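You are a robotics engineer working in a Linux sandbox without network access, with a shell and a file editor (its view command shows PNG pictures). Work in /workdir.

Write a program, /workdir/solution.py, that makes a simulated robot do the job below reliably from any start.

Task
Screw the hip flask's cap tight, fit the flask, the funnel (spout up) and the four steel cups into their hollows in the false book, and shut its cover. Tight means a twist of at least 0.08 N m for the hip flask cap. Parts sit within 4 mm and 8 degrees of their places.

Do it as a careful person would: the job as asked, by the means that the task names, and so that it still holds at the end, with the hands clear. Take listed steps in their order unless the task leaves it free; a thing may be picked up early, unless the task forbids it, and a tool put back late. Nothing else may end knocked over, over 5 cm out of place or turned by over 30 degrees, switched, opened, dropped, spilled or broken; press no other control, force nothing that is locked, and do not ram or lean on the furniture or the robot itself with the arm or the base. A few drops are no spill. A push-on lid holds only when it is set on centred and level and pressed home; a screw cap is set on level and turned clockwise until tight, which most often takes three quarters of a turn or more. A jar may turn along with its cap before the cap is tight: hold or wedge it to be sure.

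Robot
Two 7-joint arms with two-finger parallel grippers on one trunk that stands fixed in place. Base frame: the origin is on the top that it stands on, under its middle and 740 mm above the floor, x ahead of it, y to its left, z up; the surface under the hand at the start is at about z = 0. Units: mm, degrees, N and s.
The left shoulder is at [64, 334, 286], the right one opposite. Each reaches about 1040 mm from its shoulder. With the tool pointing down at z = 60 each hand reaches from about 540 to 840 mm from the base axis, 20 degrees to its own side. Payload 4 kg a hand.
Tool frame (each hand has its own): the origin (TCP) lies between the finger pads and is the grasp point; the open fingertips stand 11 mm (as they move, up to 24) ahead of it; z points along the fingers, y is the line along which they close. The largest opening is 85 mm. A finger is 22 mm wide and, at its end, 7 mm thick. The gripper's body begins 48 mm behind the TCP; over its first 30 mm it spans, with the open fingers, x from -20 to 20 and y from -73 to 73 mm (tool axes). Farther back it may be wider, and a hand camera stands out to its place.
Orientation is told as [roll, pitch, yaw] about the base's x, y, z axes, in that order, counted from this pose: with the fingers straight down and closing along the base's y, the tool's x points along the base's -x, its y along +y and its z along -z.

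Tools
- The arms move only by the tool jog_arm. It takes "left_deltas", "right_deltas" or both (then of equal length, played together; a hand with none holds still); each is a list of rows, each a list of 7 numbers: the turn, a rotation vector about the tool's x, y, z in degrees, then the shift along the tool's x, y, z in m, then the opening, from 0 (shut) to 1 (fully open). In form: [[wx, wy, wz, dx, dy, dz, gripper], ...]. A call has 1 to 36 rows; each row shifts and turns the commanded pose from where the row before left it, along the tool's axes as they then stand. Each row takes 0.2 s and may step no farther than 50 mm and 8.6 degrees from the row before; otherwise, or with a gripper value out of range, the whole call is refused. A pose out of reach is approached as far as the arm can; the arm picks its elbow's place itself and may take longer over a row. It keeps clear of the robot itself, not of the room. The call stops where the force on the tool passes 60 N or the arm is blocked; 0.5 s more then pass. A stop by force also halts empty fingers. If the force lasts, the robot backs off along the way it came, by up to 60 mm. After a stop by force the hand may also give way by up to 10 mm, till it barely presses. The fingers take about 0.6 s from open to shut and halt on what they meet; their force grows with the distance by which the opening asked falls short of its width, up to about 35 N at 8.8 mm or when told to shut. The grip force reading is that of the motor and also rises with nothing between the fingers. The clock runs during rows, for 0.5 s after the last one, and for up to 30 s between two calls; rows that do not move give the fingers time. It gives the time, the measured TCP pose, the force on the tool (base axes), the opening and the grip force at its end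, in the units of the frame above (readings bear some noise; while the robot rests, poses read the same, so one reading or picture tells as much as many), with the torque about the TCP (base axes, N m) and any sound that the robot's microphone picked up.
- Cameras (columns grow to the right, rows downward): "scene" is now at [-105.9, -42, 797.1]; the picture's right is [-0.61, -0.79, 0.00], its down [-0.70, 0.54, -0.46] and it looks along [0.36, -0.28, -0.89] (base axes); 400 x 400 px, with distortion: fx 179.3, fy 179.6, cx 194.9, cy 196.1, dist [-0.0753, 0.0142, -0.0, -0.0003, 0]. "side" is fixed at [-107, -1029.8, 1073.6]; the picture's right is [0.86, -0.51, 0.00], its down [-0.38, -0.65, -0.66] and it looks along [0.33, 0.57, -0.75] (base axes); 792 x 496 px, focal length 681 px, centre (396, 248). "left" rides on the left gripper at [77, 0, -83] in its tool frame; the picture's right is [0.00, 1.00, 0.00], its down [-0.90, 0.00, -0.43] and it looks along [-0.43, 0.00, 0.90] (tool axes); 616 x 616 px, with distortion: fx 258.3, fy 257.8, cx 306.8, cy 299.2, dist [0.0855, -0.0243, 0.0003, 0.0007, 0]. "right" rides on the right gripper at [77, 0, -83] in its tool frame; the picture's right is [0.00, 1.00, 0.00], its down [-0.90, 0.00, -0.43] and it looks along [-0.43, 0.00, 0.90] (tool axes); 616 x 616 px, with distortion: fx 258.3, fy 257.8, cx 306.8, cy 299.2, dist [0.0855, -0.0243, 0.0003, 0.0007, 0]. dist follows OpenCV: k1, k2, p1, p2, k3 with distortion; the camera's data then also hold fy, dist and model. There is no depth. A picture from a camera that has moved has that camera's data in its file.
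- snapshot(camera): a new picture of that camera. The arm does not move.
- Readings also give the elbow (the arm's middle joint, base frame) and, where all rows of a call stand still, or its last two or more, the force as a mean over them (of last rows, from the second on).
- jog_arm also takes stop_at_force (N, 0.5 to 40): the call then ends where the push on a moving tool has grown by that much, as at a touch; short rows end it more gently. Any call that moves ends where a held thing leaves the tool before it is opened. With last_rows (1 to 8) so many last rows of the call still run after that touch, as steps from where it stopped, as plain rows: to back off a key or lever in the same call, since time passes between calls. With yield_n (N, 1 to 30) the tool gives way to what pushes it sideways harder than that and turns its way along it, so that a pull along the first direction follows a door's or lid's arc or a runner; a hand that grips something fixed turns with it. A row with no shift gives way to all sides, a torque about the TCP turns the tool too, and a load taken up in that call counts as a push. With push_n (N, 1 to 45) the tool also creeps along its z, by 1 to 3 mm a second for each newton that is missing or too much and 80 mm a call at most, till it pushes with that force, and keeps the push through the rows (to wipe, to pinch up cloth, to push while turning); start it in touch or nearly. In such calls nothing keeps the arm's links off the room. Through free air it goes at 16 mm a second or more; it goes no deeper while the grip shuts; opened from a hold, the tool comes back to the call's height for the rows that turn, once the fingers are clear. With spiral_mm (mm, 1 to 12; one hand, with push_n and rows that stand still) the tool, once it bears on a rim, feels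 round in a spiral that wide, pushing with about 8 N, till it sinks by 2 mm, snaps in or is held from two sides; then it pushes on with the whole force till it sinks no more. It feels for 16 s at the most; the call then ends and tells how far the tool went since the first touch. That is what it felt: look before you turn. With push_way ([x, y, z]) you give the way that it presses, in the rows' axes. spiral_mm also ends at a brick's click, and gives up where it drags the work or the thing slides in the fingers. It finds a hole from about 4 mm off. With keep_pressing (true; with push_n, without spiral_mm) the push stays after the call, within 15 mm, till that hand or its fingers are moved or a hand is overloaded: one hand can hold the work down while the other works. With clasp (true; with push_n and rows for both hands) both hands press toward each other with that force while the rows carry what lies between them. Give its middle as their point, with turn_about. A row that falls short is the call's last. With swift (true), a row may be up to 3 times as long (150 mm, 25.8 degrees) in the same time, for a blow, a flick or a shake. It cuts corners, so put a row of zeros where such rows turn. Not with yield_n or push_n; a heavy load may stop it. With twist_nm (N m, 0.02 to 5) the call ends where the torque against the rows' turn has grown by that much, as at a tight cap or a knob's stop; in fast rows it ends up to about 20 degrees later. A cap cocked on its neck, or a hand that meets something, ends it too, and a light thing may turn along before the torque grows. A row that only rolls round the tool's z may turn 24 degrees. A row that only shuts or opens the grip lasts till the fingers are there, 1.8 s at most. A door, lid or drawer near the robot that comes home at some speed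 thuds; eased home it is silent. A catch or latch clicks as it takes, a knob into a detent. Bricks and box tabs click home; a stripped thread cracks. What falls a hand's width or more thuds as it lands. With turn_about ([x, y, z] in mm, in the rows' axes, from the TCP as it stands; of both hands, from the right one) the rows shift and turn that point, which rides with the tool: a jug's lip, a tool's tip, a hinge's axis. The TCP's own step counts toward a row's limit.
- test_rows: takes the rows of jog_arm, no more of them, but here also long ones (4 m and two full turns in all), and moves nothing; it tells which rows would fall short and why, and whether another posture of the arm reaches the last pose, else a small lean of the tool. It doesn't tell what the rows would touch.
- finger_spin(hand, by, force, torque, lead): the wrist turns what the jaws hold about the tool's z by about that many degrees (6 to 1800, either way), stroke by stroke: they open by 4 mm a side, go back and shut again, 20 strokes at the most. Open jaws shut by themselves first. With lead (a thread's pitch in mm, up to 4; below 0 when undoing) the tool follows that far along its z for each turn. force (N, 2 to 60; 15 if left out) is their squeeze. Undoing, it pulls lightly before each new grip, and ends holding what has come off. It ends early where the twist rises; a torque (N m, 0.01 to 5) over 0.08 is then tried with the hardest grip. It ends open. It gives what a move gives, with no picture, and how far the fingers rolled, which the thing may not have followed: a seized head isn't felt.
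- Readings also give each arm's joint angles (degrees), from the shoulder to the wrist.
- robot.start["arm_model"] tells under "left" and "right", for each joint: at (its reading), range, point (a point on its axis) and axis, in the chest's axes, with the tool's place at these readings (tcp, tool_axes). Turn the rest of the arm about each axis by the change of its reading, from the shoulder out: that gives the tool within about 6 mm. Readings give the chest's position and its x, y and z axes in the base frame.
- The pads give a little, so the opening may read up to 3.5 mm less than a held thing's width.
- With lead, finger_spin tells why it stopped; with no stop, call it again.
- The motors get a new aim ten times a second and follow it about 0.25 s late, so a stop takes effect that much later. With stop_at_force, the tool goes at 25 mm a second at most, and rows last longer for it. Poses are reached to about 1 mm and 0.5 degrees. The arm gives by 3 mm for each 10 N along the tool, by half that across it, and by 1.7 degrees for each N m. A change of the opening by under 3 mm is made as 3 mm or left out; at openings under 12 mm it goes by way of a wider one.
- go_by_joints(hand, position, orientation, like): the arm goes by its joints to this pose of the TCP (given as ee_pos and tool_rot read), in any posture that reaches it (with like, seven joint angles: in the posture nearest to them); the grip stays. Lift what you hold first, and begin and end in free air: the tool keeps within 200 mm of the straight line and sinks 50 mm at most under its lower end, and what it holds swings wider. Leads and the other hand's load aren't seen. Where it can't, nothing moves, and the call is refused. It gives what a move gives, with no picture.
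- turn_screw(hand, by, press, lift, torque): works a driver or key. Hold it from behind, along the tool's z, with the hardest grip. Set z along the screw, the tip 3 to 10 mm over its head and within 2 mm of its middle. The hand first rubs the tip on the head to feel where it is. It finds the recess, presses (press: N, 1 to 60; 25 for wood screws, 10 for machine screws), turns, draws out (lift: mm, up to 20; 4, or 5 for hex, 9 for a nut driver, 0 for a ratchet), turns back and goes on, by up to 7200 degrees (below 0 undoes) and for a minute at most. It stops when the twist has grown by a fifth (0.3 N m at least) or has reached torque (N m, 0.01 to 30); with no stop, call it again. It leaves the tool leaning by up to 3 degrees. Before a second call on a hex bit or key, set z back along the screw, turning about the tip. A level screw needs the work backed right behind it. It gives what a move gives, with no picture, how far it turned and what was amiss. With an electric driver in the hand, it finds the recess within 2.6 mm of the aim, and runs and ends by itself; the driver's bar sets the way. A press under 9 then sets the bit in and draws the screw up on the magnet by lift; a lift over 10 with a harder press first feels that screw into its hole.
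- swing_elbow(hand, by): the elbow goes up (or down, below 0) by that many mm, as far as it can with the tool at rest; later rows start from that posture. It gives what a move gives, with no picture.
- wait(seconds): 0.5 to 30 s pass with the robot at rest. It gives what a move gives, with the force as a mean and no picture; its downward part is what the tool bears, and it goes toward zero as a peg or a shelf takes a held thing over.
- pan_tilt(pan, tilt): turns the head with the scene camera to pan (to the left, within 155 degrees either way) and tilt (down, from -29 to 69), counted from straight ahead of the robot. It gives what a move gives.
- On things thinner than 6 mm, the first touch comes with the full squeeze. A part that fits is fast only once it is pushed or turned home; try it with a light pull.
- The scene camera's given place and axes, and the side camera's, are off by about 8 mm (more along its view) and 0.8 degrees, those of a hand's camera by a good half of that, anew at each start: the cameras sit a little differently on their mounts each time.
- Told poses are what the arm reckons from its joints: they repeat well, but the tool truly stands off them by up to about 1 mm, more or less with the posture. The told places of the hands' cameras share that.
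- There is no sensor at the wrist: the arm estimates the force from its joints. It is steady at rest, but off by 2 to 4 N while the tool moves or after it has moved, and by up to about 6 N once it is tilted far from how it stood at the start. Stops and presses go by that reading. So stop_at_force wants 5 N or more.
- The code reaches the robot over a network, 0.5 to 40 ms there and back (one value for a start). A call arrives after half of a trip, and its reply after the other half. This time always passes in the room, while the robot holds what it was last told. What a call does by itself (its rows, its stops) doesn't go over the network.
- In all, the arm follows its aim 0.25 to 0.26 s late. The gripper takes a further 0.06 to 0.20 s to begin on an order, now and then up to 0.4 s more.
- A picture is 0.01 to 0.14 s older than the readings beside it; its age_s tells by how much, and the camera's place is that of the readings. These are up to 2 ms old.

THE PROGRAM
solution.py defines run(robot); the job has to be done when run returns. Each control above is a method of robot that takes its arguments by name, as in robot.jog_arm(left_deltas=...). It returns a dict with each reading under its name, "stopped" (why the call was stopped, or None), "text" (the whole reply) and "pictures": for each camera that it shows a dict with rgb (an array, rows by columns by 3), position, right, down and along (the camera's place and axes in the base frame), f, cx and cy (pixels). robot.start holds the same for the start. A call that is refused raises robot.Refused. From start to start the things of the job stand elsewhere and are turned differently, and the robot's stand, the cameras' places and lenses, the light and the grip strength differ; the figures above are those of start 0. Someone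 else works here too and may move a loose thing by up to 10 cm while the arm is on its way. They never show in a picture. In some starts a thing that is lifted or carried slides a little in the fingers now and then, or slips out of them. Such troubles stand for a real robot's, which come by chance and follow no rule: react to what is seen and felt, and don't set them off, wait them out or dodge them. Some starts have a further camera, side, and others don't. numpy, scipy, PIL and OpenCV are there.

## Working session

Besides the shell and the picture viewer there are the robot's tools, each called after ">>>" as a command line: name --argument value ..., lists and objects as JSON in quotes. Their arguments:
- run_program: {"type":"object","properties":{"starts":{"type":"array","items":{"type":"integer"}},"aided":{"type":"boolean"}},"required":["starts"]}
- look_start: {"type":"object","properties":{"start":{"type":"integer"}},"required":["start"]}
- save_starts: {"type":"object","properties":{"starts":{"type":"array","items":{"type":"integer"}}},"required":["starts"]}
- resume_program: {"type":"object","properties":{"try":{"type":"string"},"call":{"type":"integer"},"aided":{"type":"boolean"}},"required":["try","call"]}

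Start 0 reads:
time: 0.0
left_ee_pos: [451.0, -89.1, 299.0]
left_tool_rot: [0.0, 0.0, -0.1]
left_wrist_force: [0.0, 0.0, 0.0]
left_wrist_torque: [0.0, 0.0, 0.0]
left_width: 85.2
left_finger_force: 0.1
left_joint angles: [48.1, 37.9, 2.7, 53.7, -1.7, 88.4, 134.2]
left_elbow: [237.0, 141.0, 617.9]
right_ee_pos: [400.1, -540.3, 339.2]
right_tool_rot: [0.0, 0.0, 0.0]
right_wrist_force: [0.0, 0.0, 0.0]
right_wrist_torque: [0.0, 0.0, 0.0]
right_width: 85.2
right_finger_force: 0.1
right_joint angles: [-10.2, 12.6, 27.9, 87.4, -5.9, 81.5, -141.6]
right_elbow: [151.7, -353.0, 696.0]
chest position: [0.1, -0.1, 285.8]
chest axes: [[1.0, 0.0002, 0.0], [-0.0002, 1.0, 0.0], [0.0, 0.0, 1.0]]
head pan, tilt: [-37.8, 62.5]
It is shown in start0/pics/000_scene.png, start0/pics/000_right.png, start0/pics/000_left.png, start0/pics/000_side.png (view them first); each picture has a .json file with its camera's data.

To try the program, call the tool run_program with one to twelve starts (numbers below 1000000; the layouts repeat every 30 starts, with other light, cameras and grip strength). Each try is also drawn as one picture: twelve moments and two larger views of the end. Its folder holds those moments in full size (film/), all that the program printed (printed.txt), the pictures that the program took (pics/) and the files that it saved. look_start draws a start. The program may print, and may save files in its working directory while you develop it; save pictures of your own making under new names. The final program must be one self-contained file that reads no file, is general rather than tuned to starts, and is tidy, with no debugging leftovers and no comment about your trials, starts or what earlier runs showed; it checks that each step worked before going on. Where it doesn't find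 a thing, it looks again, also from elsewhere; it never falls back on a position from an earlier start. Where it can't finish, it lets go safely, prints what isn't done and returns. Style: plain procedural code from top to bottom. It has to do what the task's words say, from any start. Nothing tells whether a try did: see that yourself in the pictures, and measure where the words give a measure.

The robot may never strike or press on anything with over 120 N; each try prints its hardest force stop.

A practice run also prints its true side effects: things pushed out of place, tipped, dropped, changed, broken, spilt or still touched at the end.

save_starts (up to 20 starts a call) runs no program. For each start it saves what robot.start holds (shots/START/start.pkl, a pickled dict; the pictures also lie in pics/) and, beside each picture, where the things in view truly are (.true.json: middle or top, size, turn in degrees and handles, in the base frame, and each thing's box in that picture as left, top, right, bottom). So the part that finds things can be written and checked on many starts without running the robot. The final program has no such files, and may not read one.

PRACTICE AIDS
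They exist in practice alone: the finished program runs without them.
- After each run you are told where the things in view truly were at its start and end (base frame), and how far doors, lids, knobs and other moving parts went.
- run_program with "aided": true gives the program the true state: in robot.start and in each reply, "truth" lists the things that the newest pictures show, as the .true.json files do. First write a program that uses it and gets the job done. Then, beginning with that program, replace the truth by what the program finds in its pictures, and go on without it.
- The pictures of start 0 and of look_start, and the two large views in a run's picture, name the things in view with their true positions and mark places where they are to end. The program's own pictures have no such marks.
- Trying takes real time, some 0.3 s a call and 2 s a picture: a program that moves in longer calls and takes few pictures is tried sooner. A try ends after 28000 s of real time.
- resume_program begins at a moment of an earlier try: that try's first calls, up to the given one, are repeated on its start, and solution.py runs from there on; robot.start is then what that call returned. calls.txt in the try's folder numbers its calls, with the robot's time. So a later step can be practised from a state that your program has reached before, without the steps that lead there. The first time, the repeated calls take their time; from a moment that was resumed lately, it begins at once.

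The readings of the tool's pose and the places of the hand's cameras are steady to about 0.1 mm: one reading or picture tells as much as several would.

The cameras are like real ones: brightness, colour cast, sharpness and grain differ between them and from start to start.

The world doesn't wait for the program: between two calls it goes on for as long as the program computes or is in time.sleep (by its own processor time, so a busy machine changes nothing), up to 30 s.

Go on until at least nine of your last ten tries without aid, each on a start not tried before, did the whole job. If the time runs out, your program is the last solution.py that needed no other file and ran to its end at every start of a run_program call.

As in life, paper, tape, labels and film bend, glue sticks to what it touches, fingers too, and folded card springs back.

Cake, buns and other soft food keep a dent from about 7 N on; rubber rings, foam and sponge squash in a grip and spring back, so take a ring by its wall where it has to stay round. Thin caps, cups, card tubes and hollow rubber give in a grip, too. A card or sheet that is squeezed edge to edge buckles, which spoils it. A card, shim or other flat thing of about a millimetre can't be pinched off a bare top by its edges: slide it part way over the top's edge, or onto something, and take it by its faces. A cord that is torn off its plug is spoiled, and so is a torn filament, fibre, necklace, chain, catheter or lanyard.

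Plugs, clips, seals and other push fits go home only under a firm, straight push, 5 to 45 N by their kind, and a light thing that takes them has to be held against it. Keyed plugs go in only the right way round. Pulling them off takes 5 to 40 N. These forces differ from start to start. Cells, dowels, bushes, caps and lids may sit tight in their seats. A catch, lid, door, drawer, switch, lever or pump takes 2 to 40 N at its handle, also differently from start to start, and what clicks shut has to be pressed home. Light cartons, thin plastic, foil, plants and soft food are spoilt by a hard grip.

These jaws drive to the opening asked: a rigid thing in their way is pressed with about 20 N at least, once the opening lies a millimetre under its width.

```bash
cd /workdir; ls -laR . | head -50; cat start0/pics/*.json; nproc; free -g; python3 -V; pip list 2>/dev/null
```

```text
.:
total 16
drwxr-xr-x  4 agent agent 4096 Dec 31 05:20 .
drwxr-xr-x 22 root  root  4096 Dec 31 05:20 ..
drwxr-xr-x  2 agent agent 4096 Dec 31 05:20 pics
drwxr-xr-x  3 agent agent 4096 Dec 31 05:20 start0

./pics:
total 8
drwxr-xr-x 2 agent agent 4096 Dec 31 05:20 .
drwxr-xr-x 4 agent agent 4096 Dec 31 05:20 ..

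./start0:
total 12
drwxr-xr-x 3 agent agent 4096 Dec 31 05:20 .
drwxr-xr-x 4 agent agent 4096 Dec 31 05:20 ..
drwxr-xr-x 2 agent agent 4096 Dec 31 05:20 pics

./start0/pics:
total 1780
drwxr-xr-x 2 agent agent   4096 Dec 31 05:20 .
drwxr-xr-x 3 agent agent   4096 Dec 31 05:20 ..
-rw-r--r-- 1 agent agent    268 Jan  1  1970 000_left.json
-rw-r--r-- 1 agent agent 488040 Jan  1  1970 000_left.png
-rw-r--r-- 1 agent agent    271 Jan  1  1970 000_right.json
-rw-r--r-- 1 agent agent 498418 Jan  1  1970 000_right.png
-rw-r--r-- 1 agent agent    273 Jan  1  1970 000_scene.json
-rw-r--r-- 1 agent agent 228506 Jan  1  1970 000_scene.png
-rw-r--r-- 1 agent agent    197 Jan  1  1970 000_side.json
-rw-r--r-- 1 agent agent 576502 Jan  1  1970 000_side.png
{"position": [374.0, -89.5, 382.2], "right": [0.0004, 1.0, -0.0015], "down": [0.903, 0.0002, 0.4297], "along": [0.4297, -0.0016, -0.903], "f": 258.3, "cx": 306.8, "cy": 299.2, "fy": 257.8, "dist": [0.0855, -0.0243, 0.0003, 0.0007, 0], "model": "radial", "age_s": 0.02}{"position": [323.8, -540.4, 422.4], "right": [-0.0008, 1.0, -0.0016], "down": [0.903, 0.0014, 0.4297], "along": [0.4297, -0.0011, -0.903], "f": 258.3, "cx": 306.8, "cy": 299.2, "fy": 257.8, "dist": [0.0855, -0.0243, 0.0003, 0.0007, 0], "model": "radial", "age_s": 0.039}{"position": [-105.9, -42.0, 797.1], "right": [-0.6129, -0.7902, 0.0], "down": [-0.7012, 0.5439, -0.461], "along": [0.3643, -0.2826, -0.8874], "f": 179.3, "cx": 194.9, "cy": 196.1, "fy": 179.6, "dist": [-0.0753, 0.0142, -0.0, -0.0003, 0], "model": "radial", "age_s": 0.042}{"position": [-107.0, -1029.8, 1073.6], "right": [0.8618, -0.5073, 0.0], "down": [-0.3826, -0.6498, -0.6568], "along": [0.3332, 0.566, -0.7541], "f": 681.4, "cx": 396.0, "cy": 248.0, "age_s": 0.02}2
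               total        used        free      shared  buff/cache   available
Mem:               3           0           3           0           0           3
Swap:              0           0           0
Python 3.13.15
```

View /workdir/start0/pics/000_scene.png

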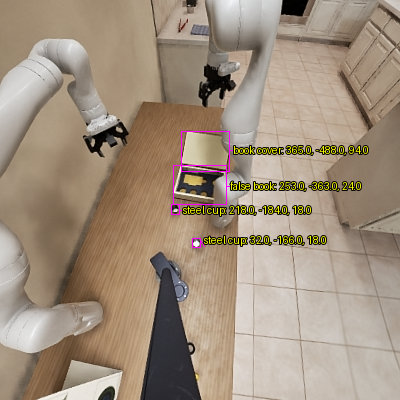

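View /workdir/start0/pics/000_right.png

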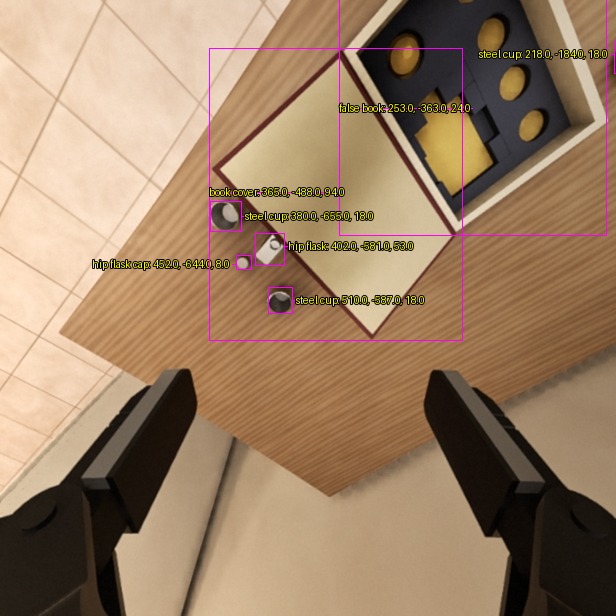

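View /workdir/start0/pics/000_left.png

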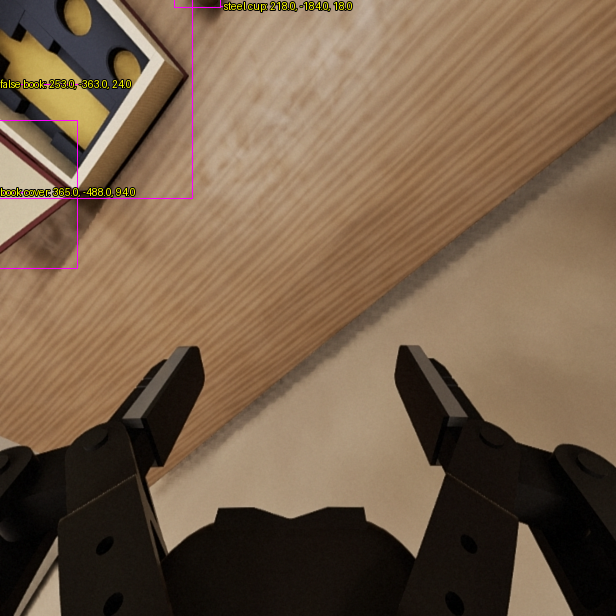

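View /workdir/start0/pics/000_side.png

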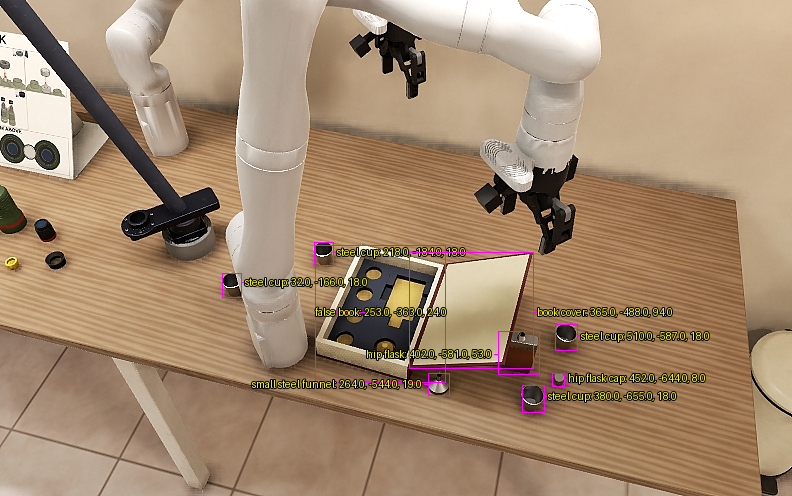

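>>> save_starts --starts '[0,1,2,3,4,5,6,7,8,9,10,11,12,13,14,15,16,17,18,19]'

```text
shots/0: start.pkl, pics/000_scene.true.json, pics/000_right.true.json, pics/000_left.true.json, pics/000_side.true.json
shots/1: start.pkl, pics/000_scene.true.json, pics/000_right.true.json, pics/000_left.true.json, pics/000_side.true.json
shots/2: start.pkl, pics/000_scene.true.json, pics/000_right.true.json, pics/000_left.true.json, pics/000_side.true.json
shots/3: start.pkl, pics/000_scene.true.json, pics/000_right.true.json, pics/000_left.true.json, pics/000_side.true.json
shots/4: start.pkl, pics/000_scene.true.json, pics/000_right.true.json, pics/000_left.true.json, pics/000_side.true.json
shots/5: start.pkl, pics/000_scene.true.json, pics/000_right.true.json, pics/000_left.true.json, pics/000_side.true.json
shots/6: start.pkl, pics/000_scene.true.json, pics/000_right.true.json, pics/000_left.true.json, pics/000_side.true.json
shots/7: start.pkl, pics/000_scene.true.json, pics/000_right.true.json, pics/000_left.true.json, pics/000_side.true.json
shots/8: start.pkl, pics/000_scene.true.json, pics/000_right.true.json, pics/000_left.true.json, pics/000_side.true.json
shots/9: start.pkl, pics/000_scene.true.json, pics/000_right.true.json, pics/000_left.true.json, pics/000_side.true.json
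shots/10: start.pkl, pics/000_scene.true.json, pics/000_right.true.json, pics/000_left.true.json, pics/000_side.true.json
shots/11: start.pkl, pics/000_scene.true.json, pics/000_right.true.json, pics/000_left.true.json, pics/000_side.true.json
shots/12: start.pkl, pics/000_scene.true.json, pics/000_right.true.json, pics/000_left.true.json, pics/000_side.true.json
shots/13: start.pkl, pics/000_scene.true.json, pics/000_right.true.json, pics/000_left.true.json, pics/000_side.true.json
shots/14: start.pkl, pics/000_scene.true.json, pics/000_right.true.json, pics/000_left.true.json, pics/000_side.true.json
shots/15: start.pkl, pics/000_scene.true.json, pics/000_right.true.json, pics/000_left.true.json, pics/000_side.true.json
shots/16: start.pkl, pics/000_scene.true.json, pics/000_right.true.json, pics/000_left.true.json, pics/000_side.true.json
shots/17: start.pkl, pics/000_scene.true.json, pics/000_right.true.json, pics/000_left.true.json, pics/000_side.true.json
shots/18: start.pkl, pics/000_scene.true.json, pics/000_right.true.json, pics/000_left.true.json, pics/000_side.true.json
shots/19: start.pkl, pics/000_scene.true.json, pics/000_right.true.json, pics/000_left.true.json, pics/000_side.true.json
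```

```bash
cd /workdir; ls -R shots | head -40; python3 -c "
import pickle,pprint
d=pickle.load(open('shots/0/start.pkl','rb'))
for k,v in d.items():
    if k!='pictures': print(k,':',v)
print({k:{a:(b if a!='rgb' else b.shape) for a,b in v.items()} for k,v in d['pictures'].items()})
"; cat shots/0/pics/*side.true.json; python3 -c "import cv2,scipy,numpy;print(cv2.__version__,scipy.__version__,numpy.__version__)"; python3 -c "import torch"; python3 -c "import matplotlib"; which gcc g++ cc clang
```

```text
shots:
0
1
10
11
12
13
14
15
16
17
18
19
2
3
4
5
6
7
8
9

shots/0:
pics
start.pkl

shots/0/pics:
000_left.json
000_left.png
000_left.true.json
000_right.json
000_right.png
000_right.true.json
000_scene.json
000_scene.png
000_scene.true.json
000_side.json
000_side.png
000_side.true.json

stopped : None
text : time: 0.0
left_ee_pos: [451.0, -89.1, 299.0]
left_tool_rot: [0.0, 0.0, -0.1]
left_wrist_force: [0.0, 0.0, 0.0]
left_wrist_torque: [0.0, 0.0, 0.0]
left_width: 85.2
left_finger_force: 0.1
left_joint angles: [48.1, 37.9, 2.7, 53.7, -1.7, 88.4, 134.2]
left_elbow: [237.0, 141.0, 617.9]
right_ee_pos: [400.1, -540.3, 339.2]
right_tool_rot: [0.0, 0.0, 0.0]
right_wrist_force: [0.0, 0.0, 0.0]
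right_wrist_torque: [0.0, 0.0, 0.0]
right_width: 85.2
right_finger_force: 0.1
right_joint angles: [-10.2, 12.6, 27.9, 87.4, -5.9, 81.5, -141.6]
right_elbow: [151.7, -353.0, 696.0]
chest position: [0.1, -0.1, 285.8]
chest axes: [[1.0, 0.0002, 0.0], [-0.0002, 1.0, 0.0], [0.0, 0.0, 1.0]]
head pan, tilt: [-37.8, 62.5]
time : 0.0
left_ee_pos : [451.0, -89.1, 299.0]
left_tool_rot : [0.0, 0.0, -0.1]
left_wrist_force : [0.0, 0.0, 0.0]
left_wrist_torque : [0.0, 0.0, 0.0]
left_width : 85.2
left_finger_force : 0.1
left_joint angles : [48.1, 37.9, 2.7, 53.7, -1.7, 88.4, 134.2]
left_elbow : [237.0, 141.0, 617.9]
right_ee_pos : [400.1, -540.3, 339.2]
right_tool_rot : [0.0, 0.0, 0.0]
right_wrist_force : [0.0, 0.0, 0.0]
right_wrist_torque : [0.0, 0.0, 0.0]
right_width : 85.2
right_finger_force : 0.1
right_joint angles : [-10.2, 12.6, 27.9, 87.4, -5.9, 81.5, -141.6]
right_elbow : [151.7, -353.0, 696.0]
chest position : [0.1, -0.1, 285.8]
chest axes : [[1.0, 0.0002, 0.0], [-0.0002, 1.0, 0.0], [0.0, 0.0, 1.0]]
head pan, tilt : [-37.8, 62.5]
arm_model : {'left': {'at': [48.06, 37.91, 2.73, 53.73, -1.69, 88.37, 134.21], 'range': [[-175.0, 175.0], [-126.0, 126.0], [-175.0, 175.0], [2.0, 145.0], [-175.0, 175.0], [-117.0, 117.0], [-175.0, 175.0]], 'point': [[60.0, 330.0, -128.3], [64.0, 333.6, 0.0], [155.1, 241.7, 166.0], [237.0, 141.1, 331.8], [377.5, -12.8, 325.8], [451.1, -88.9, 322.8], [451.0, -89.1, 155.4]], 'axis': [[0.0, 0.0, -1.0], [0.7438, 0.6684, 0.0], [0.4107, -0.4571, 0.789], [0.7178, 0.6956, 0.0293], [0.6962, -0.7173, -0.028], [0.7176, 0.6965, -0.0001], [0.0002, -0.0004, -1.0]], 'slides': [False, False, False, False, False, False, False], 'tcp': [451.1, -89.2, 13.3], 'tool_axes': [[-1.0, 0.0011, -0.0002], [0.0011, 1.0, -0.0004], [0.0002, -0.0004, -1.0]]}, 'right': {'at': [-10.18, 12.64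, 27.87, 87.35, -5.93, 81.48, -141.64], 'range': [[-175.0, 175.0], [-126.0, 126.0], [-175.0, 175.0], [2.0, 145.0], [-175.0, 175.0], [-117.0, 117.0], [-175.0, 175.0]], 'point': [[60.0, -330.0, -128.3], [59.0, -335.3, 0.0], [103.2, -349.7, 205.3], [152.4, -352.8, 409.9], [317.9, -475.7, 378.4], [400.2, -540.6, 362.7], [400.3, -540.5, 195.3]], 'axis': [[0.0, 0.0, 1.0], [0.1768, 0.9842, 0.0], [-0.2154, 0.0387, -0.9758], [0.6052, 0.7895, -0.1023], [-0.7755, 0.6137, 0.1482], [0.6205, 0.7842, -0.0002], [0.0001, 0.0002, 1.0]], 'slides': [False, False, False, False, False, False, False], 'tcp': [400.2, -540.5, 53.2], 'tool_axes': [[-1.0, -0.0002, 0.0001], [-0.0002, 1.0, -0.0002], [-0.0001, -0.0002, -1.0]]}}
{'scene': {'position': array([-105.9,  -42. ,  797.1]), 'right': array([-0.6129, -0.7902,  0.    ]), 'down': array([-0.7012,  0.5439, -0.461 ]), 'along': array([ 0.3643, -0.2826, -0.8874]), 'f': 179.3, 'cx': 194.9, 'cy': 196.1, 'fy': 179.6, 'dist': array([-0.0753,  0.0142, -0.    , -0.0003,  0.    ]), 'model': 'radial', 'age_s': 0.042, 'rgb': (400, 400, 3)}, 'right': {'position': array([ 323.8, -540.4,  422.4]), 'right': array([-8.0e-04,  1.0e+00, -1.6e-03]), 'down': array([0.903 , 0.0014, 0.4297]), 'along': array([ 0.4297, -0.0011, -0.903 ]), 'f': 258.3, 'cx': 306.8, 'cy': 299.2, 'fy': 257.8, 'dist': array([ 0.0855, -0.0243,  0.0003,  0.0007,  0.    ]), 'model': 'radial', 'age_s': 0.039, 'rgb': (616, 616, 3)}, 'left': {'position': array([374. , -89.5, 382.2]), 'right': array([ 4.0e-04,  1.0e+00, -1.5e-03]), 'down': array([9.030e-01, 2.000e-04, 4.297e-01]), 'along': array([ 0.4297, -0.0016, -0.903 ]), 'f': 258.3, 'cx': 306.8, 'cy': 299.2, 'fy': 257.8, 'dist': array([ 0.0855, -0.0243,  0.0003,  0.0007,  0.    ]), 'model': 'radial', 'age_s': 0.02, 'rgb': (616, 616, 3)}, 'side':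 {'position': array([ -107. , -1029.8,  1073.6]), 'right': array([ 0.8618, -0.5073,  0.    ]), 'down': array([-0.3826, -0.6498, -0.6568]), 'along': array([ 0.3332,  0.566 , -0.7541]), 'f': 681.4, 'cx': 396.0, 'cy': 248.0, 'age_s': 0.02, 'rgb': (496, 792, 3)}}
{"time_s": 0.0, "things": [{"name": "false book", "centre": [253.0, -363.0, 24.0], "size": [180.0, 244.0, 47.0], "yaw": 132.0, "tilt": 0, "foot_top_z": [0.0, 47.0], "box": [315, 245, 445, 382]}, {"name": "hip flask", "centre": [402.0, -581.0, 53.0], "size": [58.0, 20.0, 106.0], "yaw": 138.0, "tilt": 0, "foot_top_z": [0.0, 106.0], "box": [498, 331, 539, 374]}, {"name": "small steel funnel", "centre": [264.0, -544.0, 19.0], "size": [38.0, 38.0, 38.0], "yaw": 124.0, "tilt": 0, "foot_top_z": [0.0, 38.0], "box": [428, 373, 449, 395]}, {"name": "steel cup", "centre": [380.0, -655.0, 18.0], "size": [37.0, 37.0, 37.0], "yaw": -179.0, "tilt": 0, "foot_top_z": [0.0, 37.0], "box": [522, 385, 544, 412]}, {"name": "steel cup", "centre": [510.0, -587.0, 18.0], "size": [37.0, 37.0, 37.0], "yaw": 32.0, "tilt": 0, "foot_top_z": [0.0, 37.0], "box": [555, 324, 577, 350]}, {"name": "steel cup", "centre": [32.0, -166.0, 18.0], "size": [37.0, 37.0, 37.0], "yaw": -54.0, "tilt": 0, "foot_top_z": [0.0, 37.0], "box": [222, 273, 241, 297]}, {"name": "steel cup", "centre": [218.0, -184.0, 18.0], "size": [37.0, 37.0, 37.0], "yaw": -63.0, "tilt": 0, "foot_top_z": [0.0, 37.0], "box": [314, 242, 333, 265]}, {"name": "hip flask cap", "centre": [452.0, -644.0, 8.0], "size": [19.0, 19.0, 15.0], "yaw": 30.0, "tilt": 0, "foot_top_z": [0.0, 15.0], "box": [552, 373, 564, 386]}, {"name": "book cover", "centre": [365.0, -488.0, 94.0], "handles": [[416.0, -545.0, 138.0]], "moves": "turns", "axis": [0.75, 0.67, 0.0], "pivot": [313.0, -430.0, 49.0], "now": 150.0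, "shut_open": [0.0, 150.0], "box": [409, 252, 533, 368]}]}4.12.0 1.16.1 2.3.5Traceback (most recent call last):
  File "<string>", line 1, in <module>
    import torch
ModuleNotFoundError: No module named 'torch'
Traceback (most recent call last):
  File "<string>", line 1, in <module>
    import matplotlib
ModuleNotFoundError: No module named 'matplotlib'
which: no gcc in (/usr/local/sbin:/usr/local/bin:/usr/sbin:/usr/bin:/sbin:/bin)
which: no g++ in (/usr/local/sbin:/usr/local/bin:/usr/sbin:/usr/bin:/sbin:/bin)
which: no cc in (/usr/local/sbin:/usr/local/bin:/usr/sbin:/usr/bin:/sbin:/bin)
which: no clang in (/usr/local/sbin:/usr/local/bin:/usr/sbin:/usr/bin:/sbin:/bin)
```

>>> save_starts --starts '[20,21,22,23,24,25,26,27,28,29,30,31,32,33,34,35,36,37,38,39]'

```text
shots/20: start.pkl, pics/000_scene.true.json, pics/000_right.true.json, pics/000_left.true.json, pics/000_side.true.json
shots/21: start.pkl, pics/000_scene.true.json, pics/000_right.true.json, pics/000_left.true.json, pics/000_side.true.json
shots/22: start.pkl, pics/000_scene.true.json, pics/000_right.true.json, pics/000_left.true.json, pics/000_side.true.json
shots/23: start.pkl, pics/000_scene.true.json, pics/000_right.true.json, pics/000_left.true.json, pics/000_side.true.json
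shots/24: start.pkl, pics/000_scene.true.json, pics/000_right.true.json, pics/000_left.true.json, pics/000_side.true.json
shots/25: start.pkl, pics/000_scene.true.json, pics/000_right.true.json, pics/000_left.true.json, pics/000_side.true.json
shots/26: start.pkl, pics/000_scene.true.json, pics/000_right.true.json, pics/000_left.true.json, pics/000_side.true.json
shots/27: start.pkl, pics/000_scene.true.json, pics/000_right.true.json, pics/000_left.true.json, pics/000_side.true.json
shots/28: start.pkl, pics/000_scene.true.json, pics/000_right.true.json, pics/000_left.true.json, pics/000_side.true.json
shots/29: start.pkl, pics/000_scene.true.json, pics/000_right.true.json, pics/000_left.true.json, pics/000_side.true.json
shots/30: start.pkl, pics/000_scene.true.json, pics/000_right.true.json, pics/000_left.true.json, pics/000_side.true.json
shots/31: start.pkl, pics/000_scene.true.json, pics/000_right.true.json, pics/000_left.true.json, pics/000_side.true.json
shots/32: start.pkl, pics/000_scene.true.json, pics/000_right.true.json, pics/000_left.true.json, pics/000_side.true.json
shots/33: start.pkl, pics/000_scene.true.json, pics/000_right.true.json, pics/000_left.true.json, pics/000_side.true.json
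shots/34: start.pkl, pics/000_scene.true.json, pics/000_right.true.json, pics/000_left.true.json, pics/000_side.true.json
shots/35: start.pkl, pics/000_scene.true.json, pics/000_right.true.json, pics/000_left.true.json, pics/000_side.true.json
shots/36: start.pkl, pics/000_scene.true.json, pics/000_right.true.json, pics/000_left.true.json, pics/000_side.true.json
shots/37: start.pkl, pics/000_scene.true.json, pics/000_right.true.json, pics/000_left.true.json, pics/000_side.true.json
shots/38: start.pkl, pics/000_scene.true.json, pics/000_right.true.json, pics/000_left.true.json, pics/000_side.true.json
shots/39: start.pkl, pics/000_scene.true.json, pics/000_right.true.json, pics/000_left.true.json, pics/000_side.true.json
```

```bash
cd /workdir; mkdir -p dev v; cat > dev/lay.py <<'E'
import pickle,json,glob,sys
import numpy as np
def load(s):
    d=pickle.load(open(f'/workdir/shots/{s}/start.pkl','rb'))
    th={}
    for f in glob.glob(f'/workdir/shots/{s}/pics/*.true.json'):
        for t in json.load(open(f))['things']:
            t=dict(t);t.pop('box',None)
            th[(t['name'],tuple(t.get('centre',t.get('top',[0]))))]=t
    return d,[th[k] for k in sorted(th)]
if __name__=='__main__':
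  for s in map(int,sys.argv[1:]):
    d,th=load(s)
    print('==',s,list(d['pictures']),d['left_ee_pos'],d['right_ee_pos'],d['head pan, tilt'],d['chest position'])
    for t in th:
        if t['name']=='steel cup': print('   cup',t['centre'],t['size'],t['tilt'],end='')
        elif t['name']=='book cover': print('  ',{k:v for k,v in t.items() if k not in('moves',)})
        else: print('  ',t['name'],t['centre'],t['size'],t['yaw'],t['tilt'],t['foot_top_z'])
    print()
E
python3 dev/lay.py $(seq 0 14) 30 31
```

```text
== 0 ['scene', 'right', 'left', 'side'] [451.0, -89.1, 299.0] [400.1, -540.3, 339.2] [-37.8, 62.5] [0.1, -0.1, 285.8]
   {'name': 'book cover', 'centre': [365.0, -488.0, 94.0], 'handles': [[416.0, -545.0, 138.0]], 'axis': [0.75, 0.67, 0.0], 'pivot': [313.0, -430.0, 49.0], 'now': 150.0, 'shut_open': [0.0, 150.0]}
   false book [253.0, -363.0, 24.0] [180.0, 244.0, 47.0] 132.0 0 [0.0, 47.0]
   hip flask [402.0, -581.0, 53.0] [58.0, 20.0, 106.0] 138.0 0 [0.0, 106.0]
   hip flask cap [452.0, -644.0, 8.0] [19.0, 19.0, 15.0] 30.0 0 [0.0, 15.0]
   small steel funnel [264.0, -544.0, 19.0] [38.0, 38.0, 38.0] 124.0 0 [0.0, 38.0]
   cup [32.0, -166.0, 18.0] [37.0, 37.0, 37.0] 0   cup [218.0, -184.0, 18.0] [37.0, 37.0, 37.0] 0   cup [380.0, -655.0, 18.0] [37.0, 37.0, 37.0] 0   cup [510.0, -587.0, 18.0] [37.0, 37.0, 37.0] 0
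== 1 ['scene', 'right', 'left', 'side'] [536.5, -83.4, 302.5] [439.0, -496.5, 310.6] [-25.4, 60.0] [0.1, 0.1, 285.7]
   {'name': 'book cover', 'centre': [140.0, -111.0, 94.0], 'handles': [[85.0, -59.0, 138.0]], 'axis': [-0.68, -0.73, 0.0], 'pivot': [197.0, -164.0, 49.0], 'now': 150.0, 'shut_open': [0.0, 150.0]}
   false book [263.0, -226.0, 24.0] [180.0, 244.0, 47.0] -43.0 0 [0.0, 47.0]
   hip flask [300.0, -461.0, 53.0] [58.0, 20.0, 106.0] 120.0 0 [0.0, 106.0]
   hip flask cap [196.0, -526.0, 8.0] [19.0, 19.0, 15.0] 129.0 0 [0.0, 15.0]
   small steel funnel [458.0, -560.0, 19.0] [38.0, 38.0, 38.0] -47.0 0 [0.0, 38.0]
   cup [-20.0, -225.0, 18.0] [37.0, 37.0, 37.0] 0   cup [343.0, -545.0, 18.0] [37.0, 37.0, 37.0] 0   cup [448.0, -724.0, 18.0] [37.0, 37.0, 37.0] 0
== 2 ['scene', 'right', 'left', 'side'] [375.7, -7.8, 246.6] [418.4, -466.9, 308.3] [-28.0, 68.5] [0.0, 0.0, 285.8]
   {'name': 'book cover', 'centre': [138.0, -42.0, 94.0], 'handles': [[87.0, 14.0, 138.0]], 'axis': [-0.74, -0.67, 0.0], 'pivot': [191.0, -100.0, 49.0], 'now': 150.0, 'shut_open': [0.0, 150.0]}
   false book [252.0, -166.0, 24.0] [180.0, 244.0, 47.0] -48.0 0 [0.0, 47.0]
   hip flask [275.0, -371.0, 53.0] [58.0, 20.0, 106.0] -154.0 0 [0.0, 106.0]
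   hip flask cap [369.0, -435.0, 8.0] [19.0, 19.0, 15.0] 154.0 0 [0.0, 15.0]
   small steel funnel [222.0, -527.0, 19.0] [38.0, 38.0, 38.0] 127.0 0 [0.0, 38.0]
   cup [-10.0, -210.0, 18.0] [37.0, 37.0, 37.0] 0   cup [357.0, -511.0, 18.0] [37.0, 37.0, 37.0] 0   cup [374.0, -331.0, 18.0] [37.0, 37.0, 37.0] 0
== 3 ['scene', 'right', 'left', 'side'] [374.1, -36.8, 253.0] [460.6, -498.1, 288.9] [-49.0, 51.0] [0.1, 0.1, 285.6]
   {'name': 'book cover', 'centre': [464.0, -206.0, 94.0], 'handles': [[515.0, -150.0, 138.0]], 'axis': [-0.74, 0.67, 0.0], 'pivot': [412.0, -264.0, 49.0], 'now': 150.0, 'shut_open': [0.0, 150.0]}
   false book [351.0, -331.0, 24.0] [180.0, 244.0, 47.0] -132.0 0 [0.0, 47.0]
   hip flask [683.0, -646.0, 53.0] [58.0, 20.0, 106.0] 156.0 0 [0.0, 106.0]
   hip flask cap [438.0, -543.0, 8.0] [19.0, 19.0, 15.0] -114.0 0 [0.0, 15.0]
   small steel funnel [532.0, -551.0, 19.0] [38.0, 38.0, 38.0] 14.0 0 [0.0, 38.0]
   cup [173.0, -454.0, 18.0] [37.0, 37.0, 37.0] 0   cup [177.0, -203.0, 18.0] [37.0, 37.0, 37.0] 0   cup [253.0, -513.0, 18.0] [37.0, 37.0, 37.0] 0   cup [357.0, -668.0, 18.0] [37.0, 37.0, 37.0] 0
== 4 ['scene', 'right', 'left', 'side'] [543.1, -0.3, 282.4] [433.9, -563.6, 337.6] [-30.5, 52.1] [-0.0, -0.1, 285.9]
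   {'name': 'book cover', 'centre': [310.0, -359.0, 94.0], 'handles': [[234.0, -354.0, 138.0]], 'axis': [-0.07, -1.0, 0.0], 'pivot': [388.0, -365.0, 49.0], 'now': 150.0, 'shut_open': [0.0, 150.0]}
   false book [478.0, -371.0, 24.0] [180.0, 244.0, 47.0] -4.0 0 [0.0, 47.0]
   hip flask [641.0, -434.0, 10.0] [58.0, 20.0, 106.0] 136.0 90 [0.0, 20.0]
   hip flask cap [562.0, -678.0, 8.0] [19.0, 19.0, 15.0] 64.0 0 [0.0, 15.0]
   small steel funnel [566.0, -788.0, 19.0] [38.0, 38.0, 38.0] 42.0 0 [0.0, 38.0]
   cup [131.0, -440.0, 18.0] [37.0, 37.0, 37.0] 0   cup [147.0, -301.0, 18.0] [37.0, 37.0, 37.0] 0   cup [538.0, -557.0, 18.0] [37.0, 37.0, 37.0] 0   cup [587.0, -494.0, 18.0] [37.0, 37.0, 37.0] 0
== 5 ['scene', 'right', 'left', 'side'] [543.3, -12.1, 284.9] [449.0, -487.9, 279.2] [-39.2, 63.6] [-0.1, 0.1, 286.0]
   {'name': 'book cover', 'centre': [481.0, -185.0, 94.0], 'handles': [[549.0, -149.0, 138.0]], 'axis': [-0.47, 0.88, 0.0], 'pivot': [412.0, -221.0, 49.0], 'now': 150.0, 'shut_open': [0.0, 150.0]}
   false book [333.0, -263.0, 24.0] [180.0, 244.0, 47.0] -152.0 0 [0.0, 47.0]
   hip flask [274.0, -496.0, 53.0] [58.0, 20.0, 106.0] 73.0 0 [0.0, 106.0]
   hip flask cap [245.0, -565.0, 8.0] [19.0, 19.0, 15.0] 116.0 0 [0.0, 15.0]
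   small steel funnel [324.0, -612.0, 19.0] [38.0, 38.0, 38.0] -169.0 0 [0.0, 38.0]
   cup [0.0, -128.0, 18.0] [37.0, 37.0, 37.0] 0   cup [199.0, -49.0, 18.0] [37.0, 37.0, 37.0] 0   cup [447.0, -592.0, 18.0] [37.0, 37.0, 37.0] 0   cup [574.0, -619.0, 18.0] [37.0, 37.0, 37.0] 0
== 6 ['scene', 'right', 'left', 'side'] [376.1, -17.4, 346.4] [355.6, -549.6, 355.9] [-38.6, 51.0] [-0.1, 0.0, 285.7]
   {'name': 'book cover', 'centre': [247.0, -353.0, 94.0], 'handles': [[172.0, -340.0, 138.0]], 'axis': [-0.18, -0.98, 0.0], 'pivot': [324.0, -367.0, 49.0], 'now': 150.0, 'shut_open': [0.0, 150.0]}
   false book [412.0, -383.0, 24.0] [180.0, 244.0, 47.0] -10.0 0 [0.0, 47.0]
   hip flask [543.0, -520.0, 53.0] [58.0, 20.0, 106.0] 23.0 0 [0.0, 106.0]
   hip flask cap [338.0, -610.0, 8.0] [19.0, 19.0, 15.0] 161.0 0 [0.0, 15.0]
   small steel funnel [576.0, -741.0, 19.0] [38.0, 38.0, 38.0] 53.0 0 [0.0, 38.0]
   cup [158.0, -207.0, 18.0] [37.0, 37.0, 37.0] 0   cup [181.0, -446.0, 18.0] [37.0, 37.0, 37.0] 0   cup [474.0, -651.0, 18.0] [37.0, 37.0, 37.0] 0   cup [624.0, -485.0, 18.0] [37.0, 37.0, 37.0] 0
== 7 ['scene', 'right', 'left', 'side'] [376.0, -12.6, 255.6] [411.0, -624.5, 295.0] [-36.0, 61.0] [0.1, 0.1, 285.8]
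   {'name': 'book cover', 'centre': [363.0, -427.0, 94.0], 'handles': [[291.0, -403.0, 138.0]], 'axis': [-0.31, -0.95, 0.0], 'pivot': [437.0, -451.0, 49.0], 'now': 150.0, 'shut_open': [0.0, 150.0]}
   false book [523.0, -479.0, 24.0] [180.0, 244.0, 47.0] -18.0 0 [0.0, 47.0]
   hip flask [644.0, -656.0, 10.0] [58.0, 20.0, 106.0] 69.0 90 [0.0, 20.0]
   hip flask cap [551.0, -755.0, 9.0] [19.0, 19.0, 15.0] 84.0 90 [-3.0, 22.0]
   small steel funnel [442.0, -734.0, 19.0] [38.0, 38.0, 38.0] -126.0 0 [0.0, 38.0]
   cup [118.0, -255.0, 18.0] [37.0, 37.0, 37.0] 0   cup [141.0, -508.0, 18.0] [37.0, 37.0, 37.0] 0   cup [435.0, -619.0, 18.0] [37.0, 37.0, 37.0] 0   cup [726.0, -597.0, 18.0] [37.0, 37.0, 37.0] 0
== 8 ['scene', 'right', 'left', 'side'] [543.1, -9.9, 312.4] [454.9, -497.6, 324.2] [-69.6, 56.5] [0.0, 0.1, 285.8]
   {'name': 'book cover', 'centre': [299.0, -413.0, 94.0], 'handles': [[321.0, -340.0, 138.0]], 'axis': [-0.96, 0.29, 0.0], 'pivot': [276.0, -487.0, 49.0], 'now': 150.0, 'shut_open': [0.0, 150.0]}
   false book [250.0, -573.0, 24.0] [180.0, 244.0, 47.0] -107.0 0 [0.0, 47.0]
   hip flask [44.0, -589.0, 53.0] [58.0, 20.0, 106.0] -128.0 0 [0.0, 106.0]
   hip flask cap [209.0, -855.0, 8.0] [19.0, 19.0, 15.0] -145.0 0 [0.0, 15.0]
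   small steel funnel [309.0, -793.0, 19.0] [38.0, 38.0, 38.0] 122.0 0 [0.0, 38.0]
   cup [9.0, -171.0, 18.0] [37.0, 37.0, 37.0] 0   cup [24.0, -899.0, 18.0] [37.0, 37.0, 37.0] 0   cup [26.0, -412.0, 18.0] [37.0, 37.0, 37.0] 0   cup [117.0, -757.0, 18.0] [37.0, 37.0, 37.0] 0
== 9 ['scene', 'right', 'left', 'side'] [451.4, -87.7, 261.3] [396.1, -612.6, 301.8] [-47.0, 57.3] [-0.0, 0.1, 285.8]
   {'name': 'book cover', 'centre': [349.0, -123.0, 94.0], 'handles': [[332.0, -49.0, 138.0]], 'axis': [-0.97, -0.23, 0.0], 'pivot': [367.0, -199.0, 49.0], 'now': 150.0, 'shut_open': [0.0, 150.0]}
   false book [387.0, -287.0, 24.0] [180.0, 244.0, 47.0] -77.0 0 [0.0, 47.0]
   hip flask [272.0, -589.0, 53.0] [58.0, 20.0, 106.0] 12.0 0 [0.0, 106.0]
   hip flask cap [373.0, -664.0, 8.0] [19.0, 19.0, 15.0] -16.0 0 [0.0, 15.0]
   small steel funnel [363.0, -573.0, 19.0] [38.0, 38.0, 38.0] -133.0 0 [0.0, 38.0]
   cup [31.0, -206.0, 18.0] [37.0, 37.0, 37.0] 0   cup [158.0, -81.0, 18.0] [37.0, 37.0, 37.0] 0   cup [285.0, -454.0, 18.0] [37.0, 37.0, 37.0] 0   cup [483.0, -529.0, 18.0] [37.0, 37.0, 37.0] 0
== 10 ['scene', 'right', 'left', 'side'] [542.5, -29.2, 328.9] [334.4, -504.2, 257.9] [-28.9, 60.7] [-0.1, -0.2, 285.9]
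   {'name': 'book cover', 'centre': [349.0, -375.0, 94.0], 'handles': [[375.0, -446.0, 138.0]], 'axis': [0.94, 0.34, 0.0], 'pivot': [323.0, -301.0, 49.0], 'now': 150.0, 'shut_open': [0.0, 150.0]}
   false book [292.0, -217.0, 24.0] [180.0, 244.0, 47.0] 110.0 0 [0.0, 47.0]
   hip flask [398.0, -596.0, 53.0] [58.0, 20.0, 106.0] -56.0 0 [0.0, 106.0]
   hip flask cap [355.0, -632.0, 8.0] [19.0, 19.0, 15.0] 22.0 0 [0.0, 15.0]
   small steel funnel [159.0, -384.0, 19.0] [38.0, 38.0, 38.0] 112.0 0 [0.0, 38.0]
   cup [-84.0, -234.0, 18.0] [37.0, 37.0, 37.0] 0   cup [222.0, -38.0, 18.0] [37.0, 37.0, 37.0] 0   cup [224.0, -448.0, 18.0] [37.0, 37.0, 37.0] 0   cup [358.0, -516.0, 18.0] [37.0, 37.0, 37.0] 0
== 11 ['scene', 'right', 'left', 'side'] [542.4, -24.4, 297.9] [421.7, -545.3, 352.6] [-23.9, 58.9] [0.0, -0.0, 285.9]
   {'name': 'book cover', 'centre': [255.0, -465.0, 94.0], 'handles': [[222.0, -534.0, 138.0]], 'axis': [0.9, -0.44, 0.0], 'pivot': [289.0, -395.0, 49.0], 'now': 150.0, 'shut_open': [0.0, 150.0]}
   false book [328.0, -314.0, 24.0] [180.0, 244.0, 47.0] 64.0 0 [0.0, 47.0]
   hip flask [417.0, -562.0, 53.0] [58.0, 20.0, 106.0] -84.0 0 [0.0, 106.0]
   hip flask cap [462.0, -407.0, 8.0] [19.0, 19.0, 15.0] -24.0 0 [0.0, 15.0]
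   small steel funnel [609.0, -590.0, 19.0] [38.0, 38.0, 38.0] -18.0 0 [0.0, 38.0]
   cup [125.0, -189.0, 18.0] [37.0, 37.0, 37.0] 0   cup [353.0, -662.0, 18.0] [37.0, 37.0, 37.0] 0   cup [587.0, -485.0, 18.0] [37.0, 37.0, 37.0] 0
== 12 ['scene', 'right', 'left', 'side'] [543.1, -1.1, 329.4] [423.9, -539.0, 343.8] [-44.4, 53.5] [-0.1, -0.1, 285.8]
   {'name': 'book cover', 'centre': [312.0, -209.0, 94.0], 'handles': [[306.0, -133.0, 138.0]], 'axis': [-1.0, -0.08, 0.0], 'pivot': [319.0, -286.0, 49.0], 'now': 150.0, 'shut_open': [0.0, 150.0]}
   false book [327.0, -376.0, 24.0] [180.0, 244.0, 47.0] -85.0 0 [0.0, 47.0]
   hip flask [583.0, -518.0, 53.0] [58.0, 20.0, 106.0] 80.0 0 [0.0, 106.0]
   hip flask cap [586.0, -657.0, 8.0] [19.0, 19.0, 15.0] -9.0 0 [0.0, 15.0]
   small steel funnel [517.0, -646.0, 19.0] [38.0, 38.0, 38.0] -20.0 0 [0.0, 38.0]
   cup [-16.0, -237.0, 18.0] [37.0, 37.0, 37.0] 0   cup [80.0, -133.0, 18.0] [37.0, 37.0, 37.0] 0   cup [409.0, -630.0, 18.0] [37.0, 37.0, 37.0] 0   cup [604.0, -717.0, 18.0] [37.0, 37.0, 37.0] 0
== 13 ['scene', 'right', 'left', 'side'] [539.0, -71.5, 281.8] [432.7, -541.0, 331.3] [-32.5, 61.2] [0.1, 0.1, 285.9]
   {'name': 'book cover', 'centre': [522.0, -228.0, 94.0], 'handles': [[577.0, -175.0, 138.0]], 'axis': [-0.7, 0.72, 0.0], 'pivot': [467.0, -283.0, 49.0], 'now': 150.0, 'shut_open': [0.0, 150.0]}
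   false book [402.0, -346.0, 24.0] [180.0, 244.0, 47.0] -136.0 0 [0.0, 47.0]
   hip flask [525.0, -493.0, 53.0] [58.0, 20.0, 106.0] -19.0 0 [0.0, 106.0]
   hip flask cap [460.0, -726.0, 8.0] [19.0, 19.0, 15.0] -176.0 0 [0.0, 15.0]
   small steel funnel [320.0, -638.0, 19.0] [38.0, 38.0, 38.0] 92.0 0 [0.0, 38.0]
   cup [8.0, -211.0, 18.0] [37.0, 37.0, 37.0] 0   cup [225.0, -412.0, 18.0] [37.0, 37.0, 37.0] 0   cup [260.0, -515.0, 18.0] [37.0, 37.0, 37.0] 0   cup [375.0, -532.0, 18.0] [37.0, 37.0, 37.0] 0
== 14 ['scene', 'right', 'left', 'side'] [455.4, 614.5, 294.3] [498.6, -335.1, 243.8] [-3.2, 67.1] [0.1, -0.0, 285.8]
   false book [262.0, 65.0, 24.0] [180.0, 244.0, 47.0] -42.0 0 [0.0, 47.0]
   hip flask [398.0, 174.0, 53.0] [58.0, 20.0, 106.0] 18.0 0 [0.0, 106.0]
   hip flask cap [587.0, 324.0, 8.0] [19.0, 19.0, 15.0] -101.0 0 [0.0, 15.0]
   small steel funnel [520.0, 264.0, 19.0] [38.0, 38.0, 38.0] -41.0 0 [0.0, 38.0]
   cup [84.0, -57.0, 18.0] [37.0, 37.0, 37.0] 0   cup [376.0, 274.0, 18.0] [37.0, 37.0, 37.0] 0   cup [450.0, 288.0, 18.0] [37.0, 37.0, 37.0] 0
== 30 ['scene', 'right', 'left', 'side'] [452.0, -83.0, 322.6] [171.3, -661.9, 351.4] [-36.0, 61.3] [-0.0, -0.1, 285.7]
   {'name': 'book cover', 'centre': [365.0, -488.0, 94.0], 'handles': [[416.0, -545.0, 138.0]], 'axis': [0.75, 0.67, 0.0], 'pivot': [313.0, -430.0, 49.0], 'now': 150.0, 'shut_open': [0.0, 150.0]}
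   false book [253.0, -363.0, 24.0] [180.0, 244.0, 47.0] 132.0 0 [0.0, 47.0]
   hip flask [402.0, -581.0, 53.0] [58.0, 20.0, 106.0] 138.0 0 [0.0, 106.0]
   hip flask cap [452.0, -644.0, 8.0] [19.0, 19.0, 15.0] 30.0 0 [0.0, 15.0]
   small steel funnel [264.0, -544.0, 19.0] [38.0, 38.0, 38.0] 124.0 0 [0.0, 38.0]
   cup [32.0, -166.0, 18.0] [37.0, 37.0, 37.0] 0   cup [218.0, -184.0, 18.0] [37.0, 37.0, 37.0] 0   cup [380.0, -655.0, 18.0] [37.0, 37.0, 37.0] 0   cup [510.0, -587.0, 18.0] [37.0, 37.0, 37.0] 0
== 31 ['scene', 'right', 'left', 'side'] [541.9, -38.8, 332.5] [413.7, -626.8, 251.0] [-28.8, 60.9] [0.1, -0.1, 285.8]
   false book [263.0, -226.0, 24.0] [180.0, 244.0, 47.0] -43.0 0 [0.0, 47.0]
   hip flask [300.0, -461.0, 53.0] [58.0, 20.0, 106.0] 120.0 0 [0.0, 106.0]
   hip flask cap [196.0, -526.0, 8.0] [19.0, 19.0, 15.0] 129.0 0 [0.0, 15.0]
   small steel funnel [458.0, -560.0, 19.0] [38.0, 38.0, 38.0] -47.0 0 [0.0, 38.0]
   cup [-20.0, -225.0, 18.0] [37.0, 37.0, 37.0] 0   cup [343.0, -545.0, 18.0] [37.0, 37.0, 37.0] 0   cup [448.0, -724.0, 18.0] [37.0, 37.0, 37.0] 0
```

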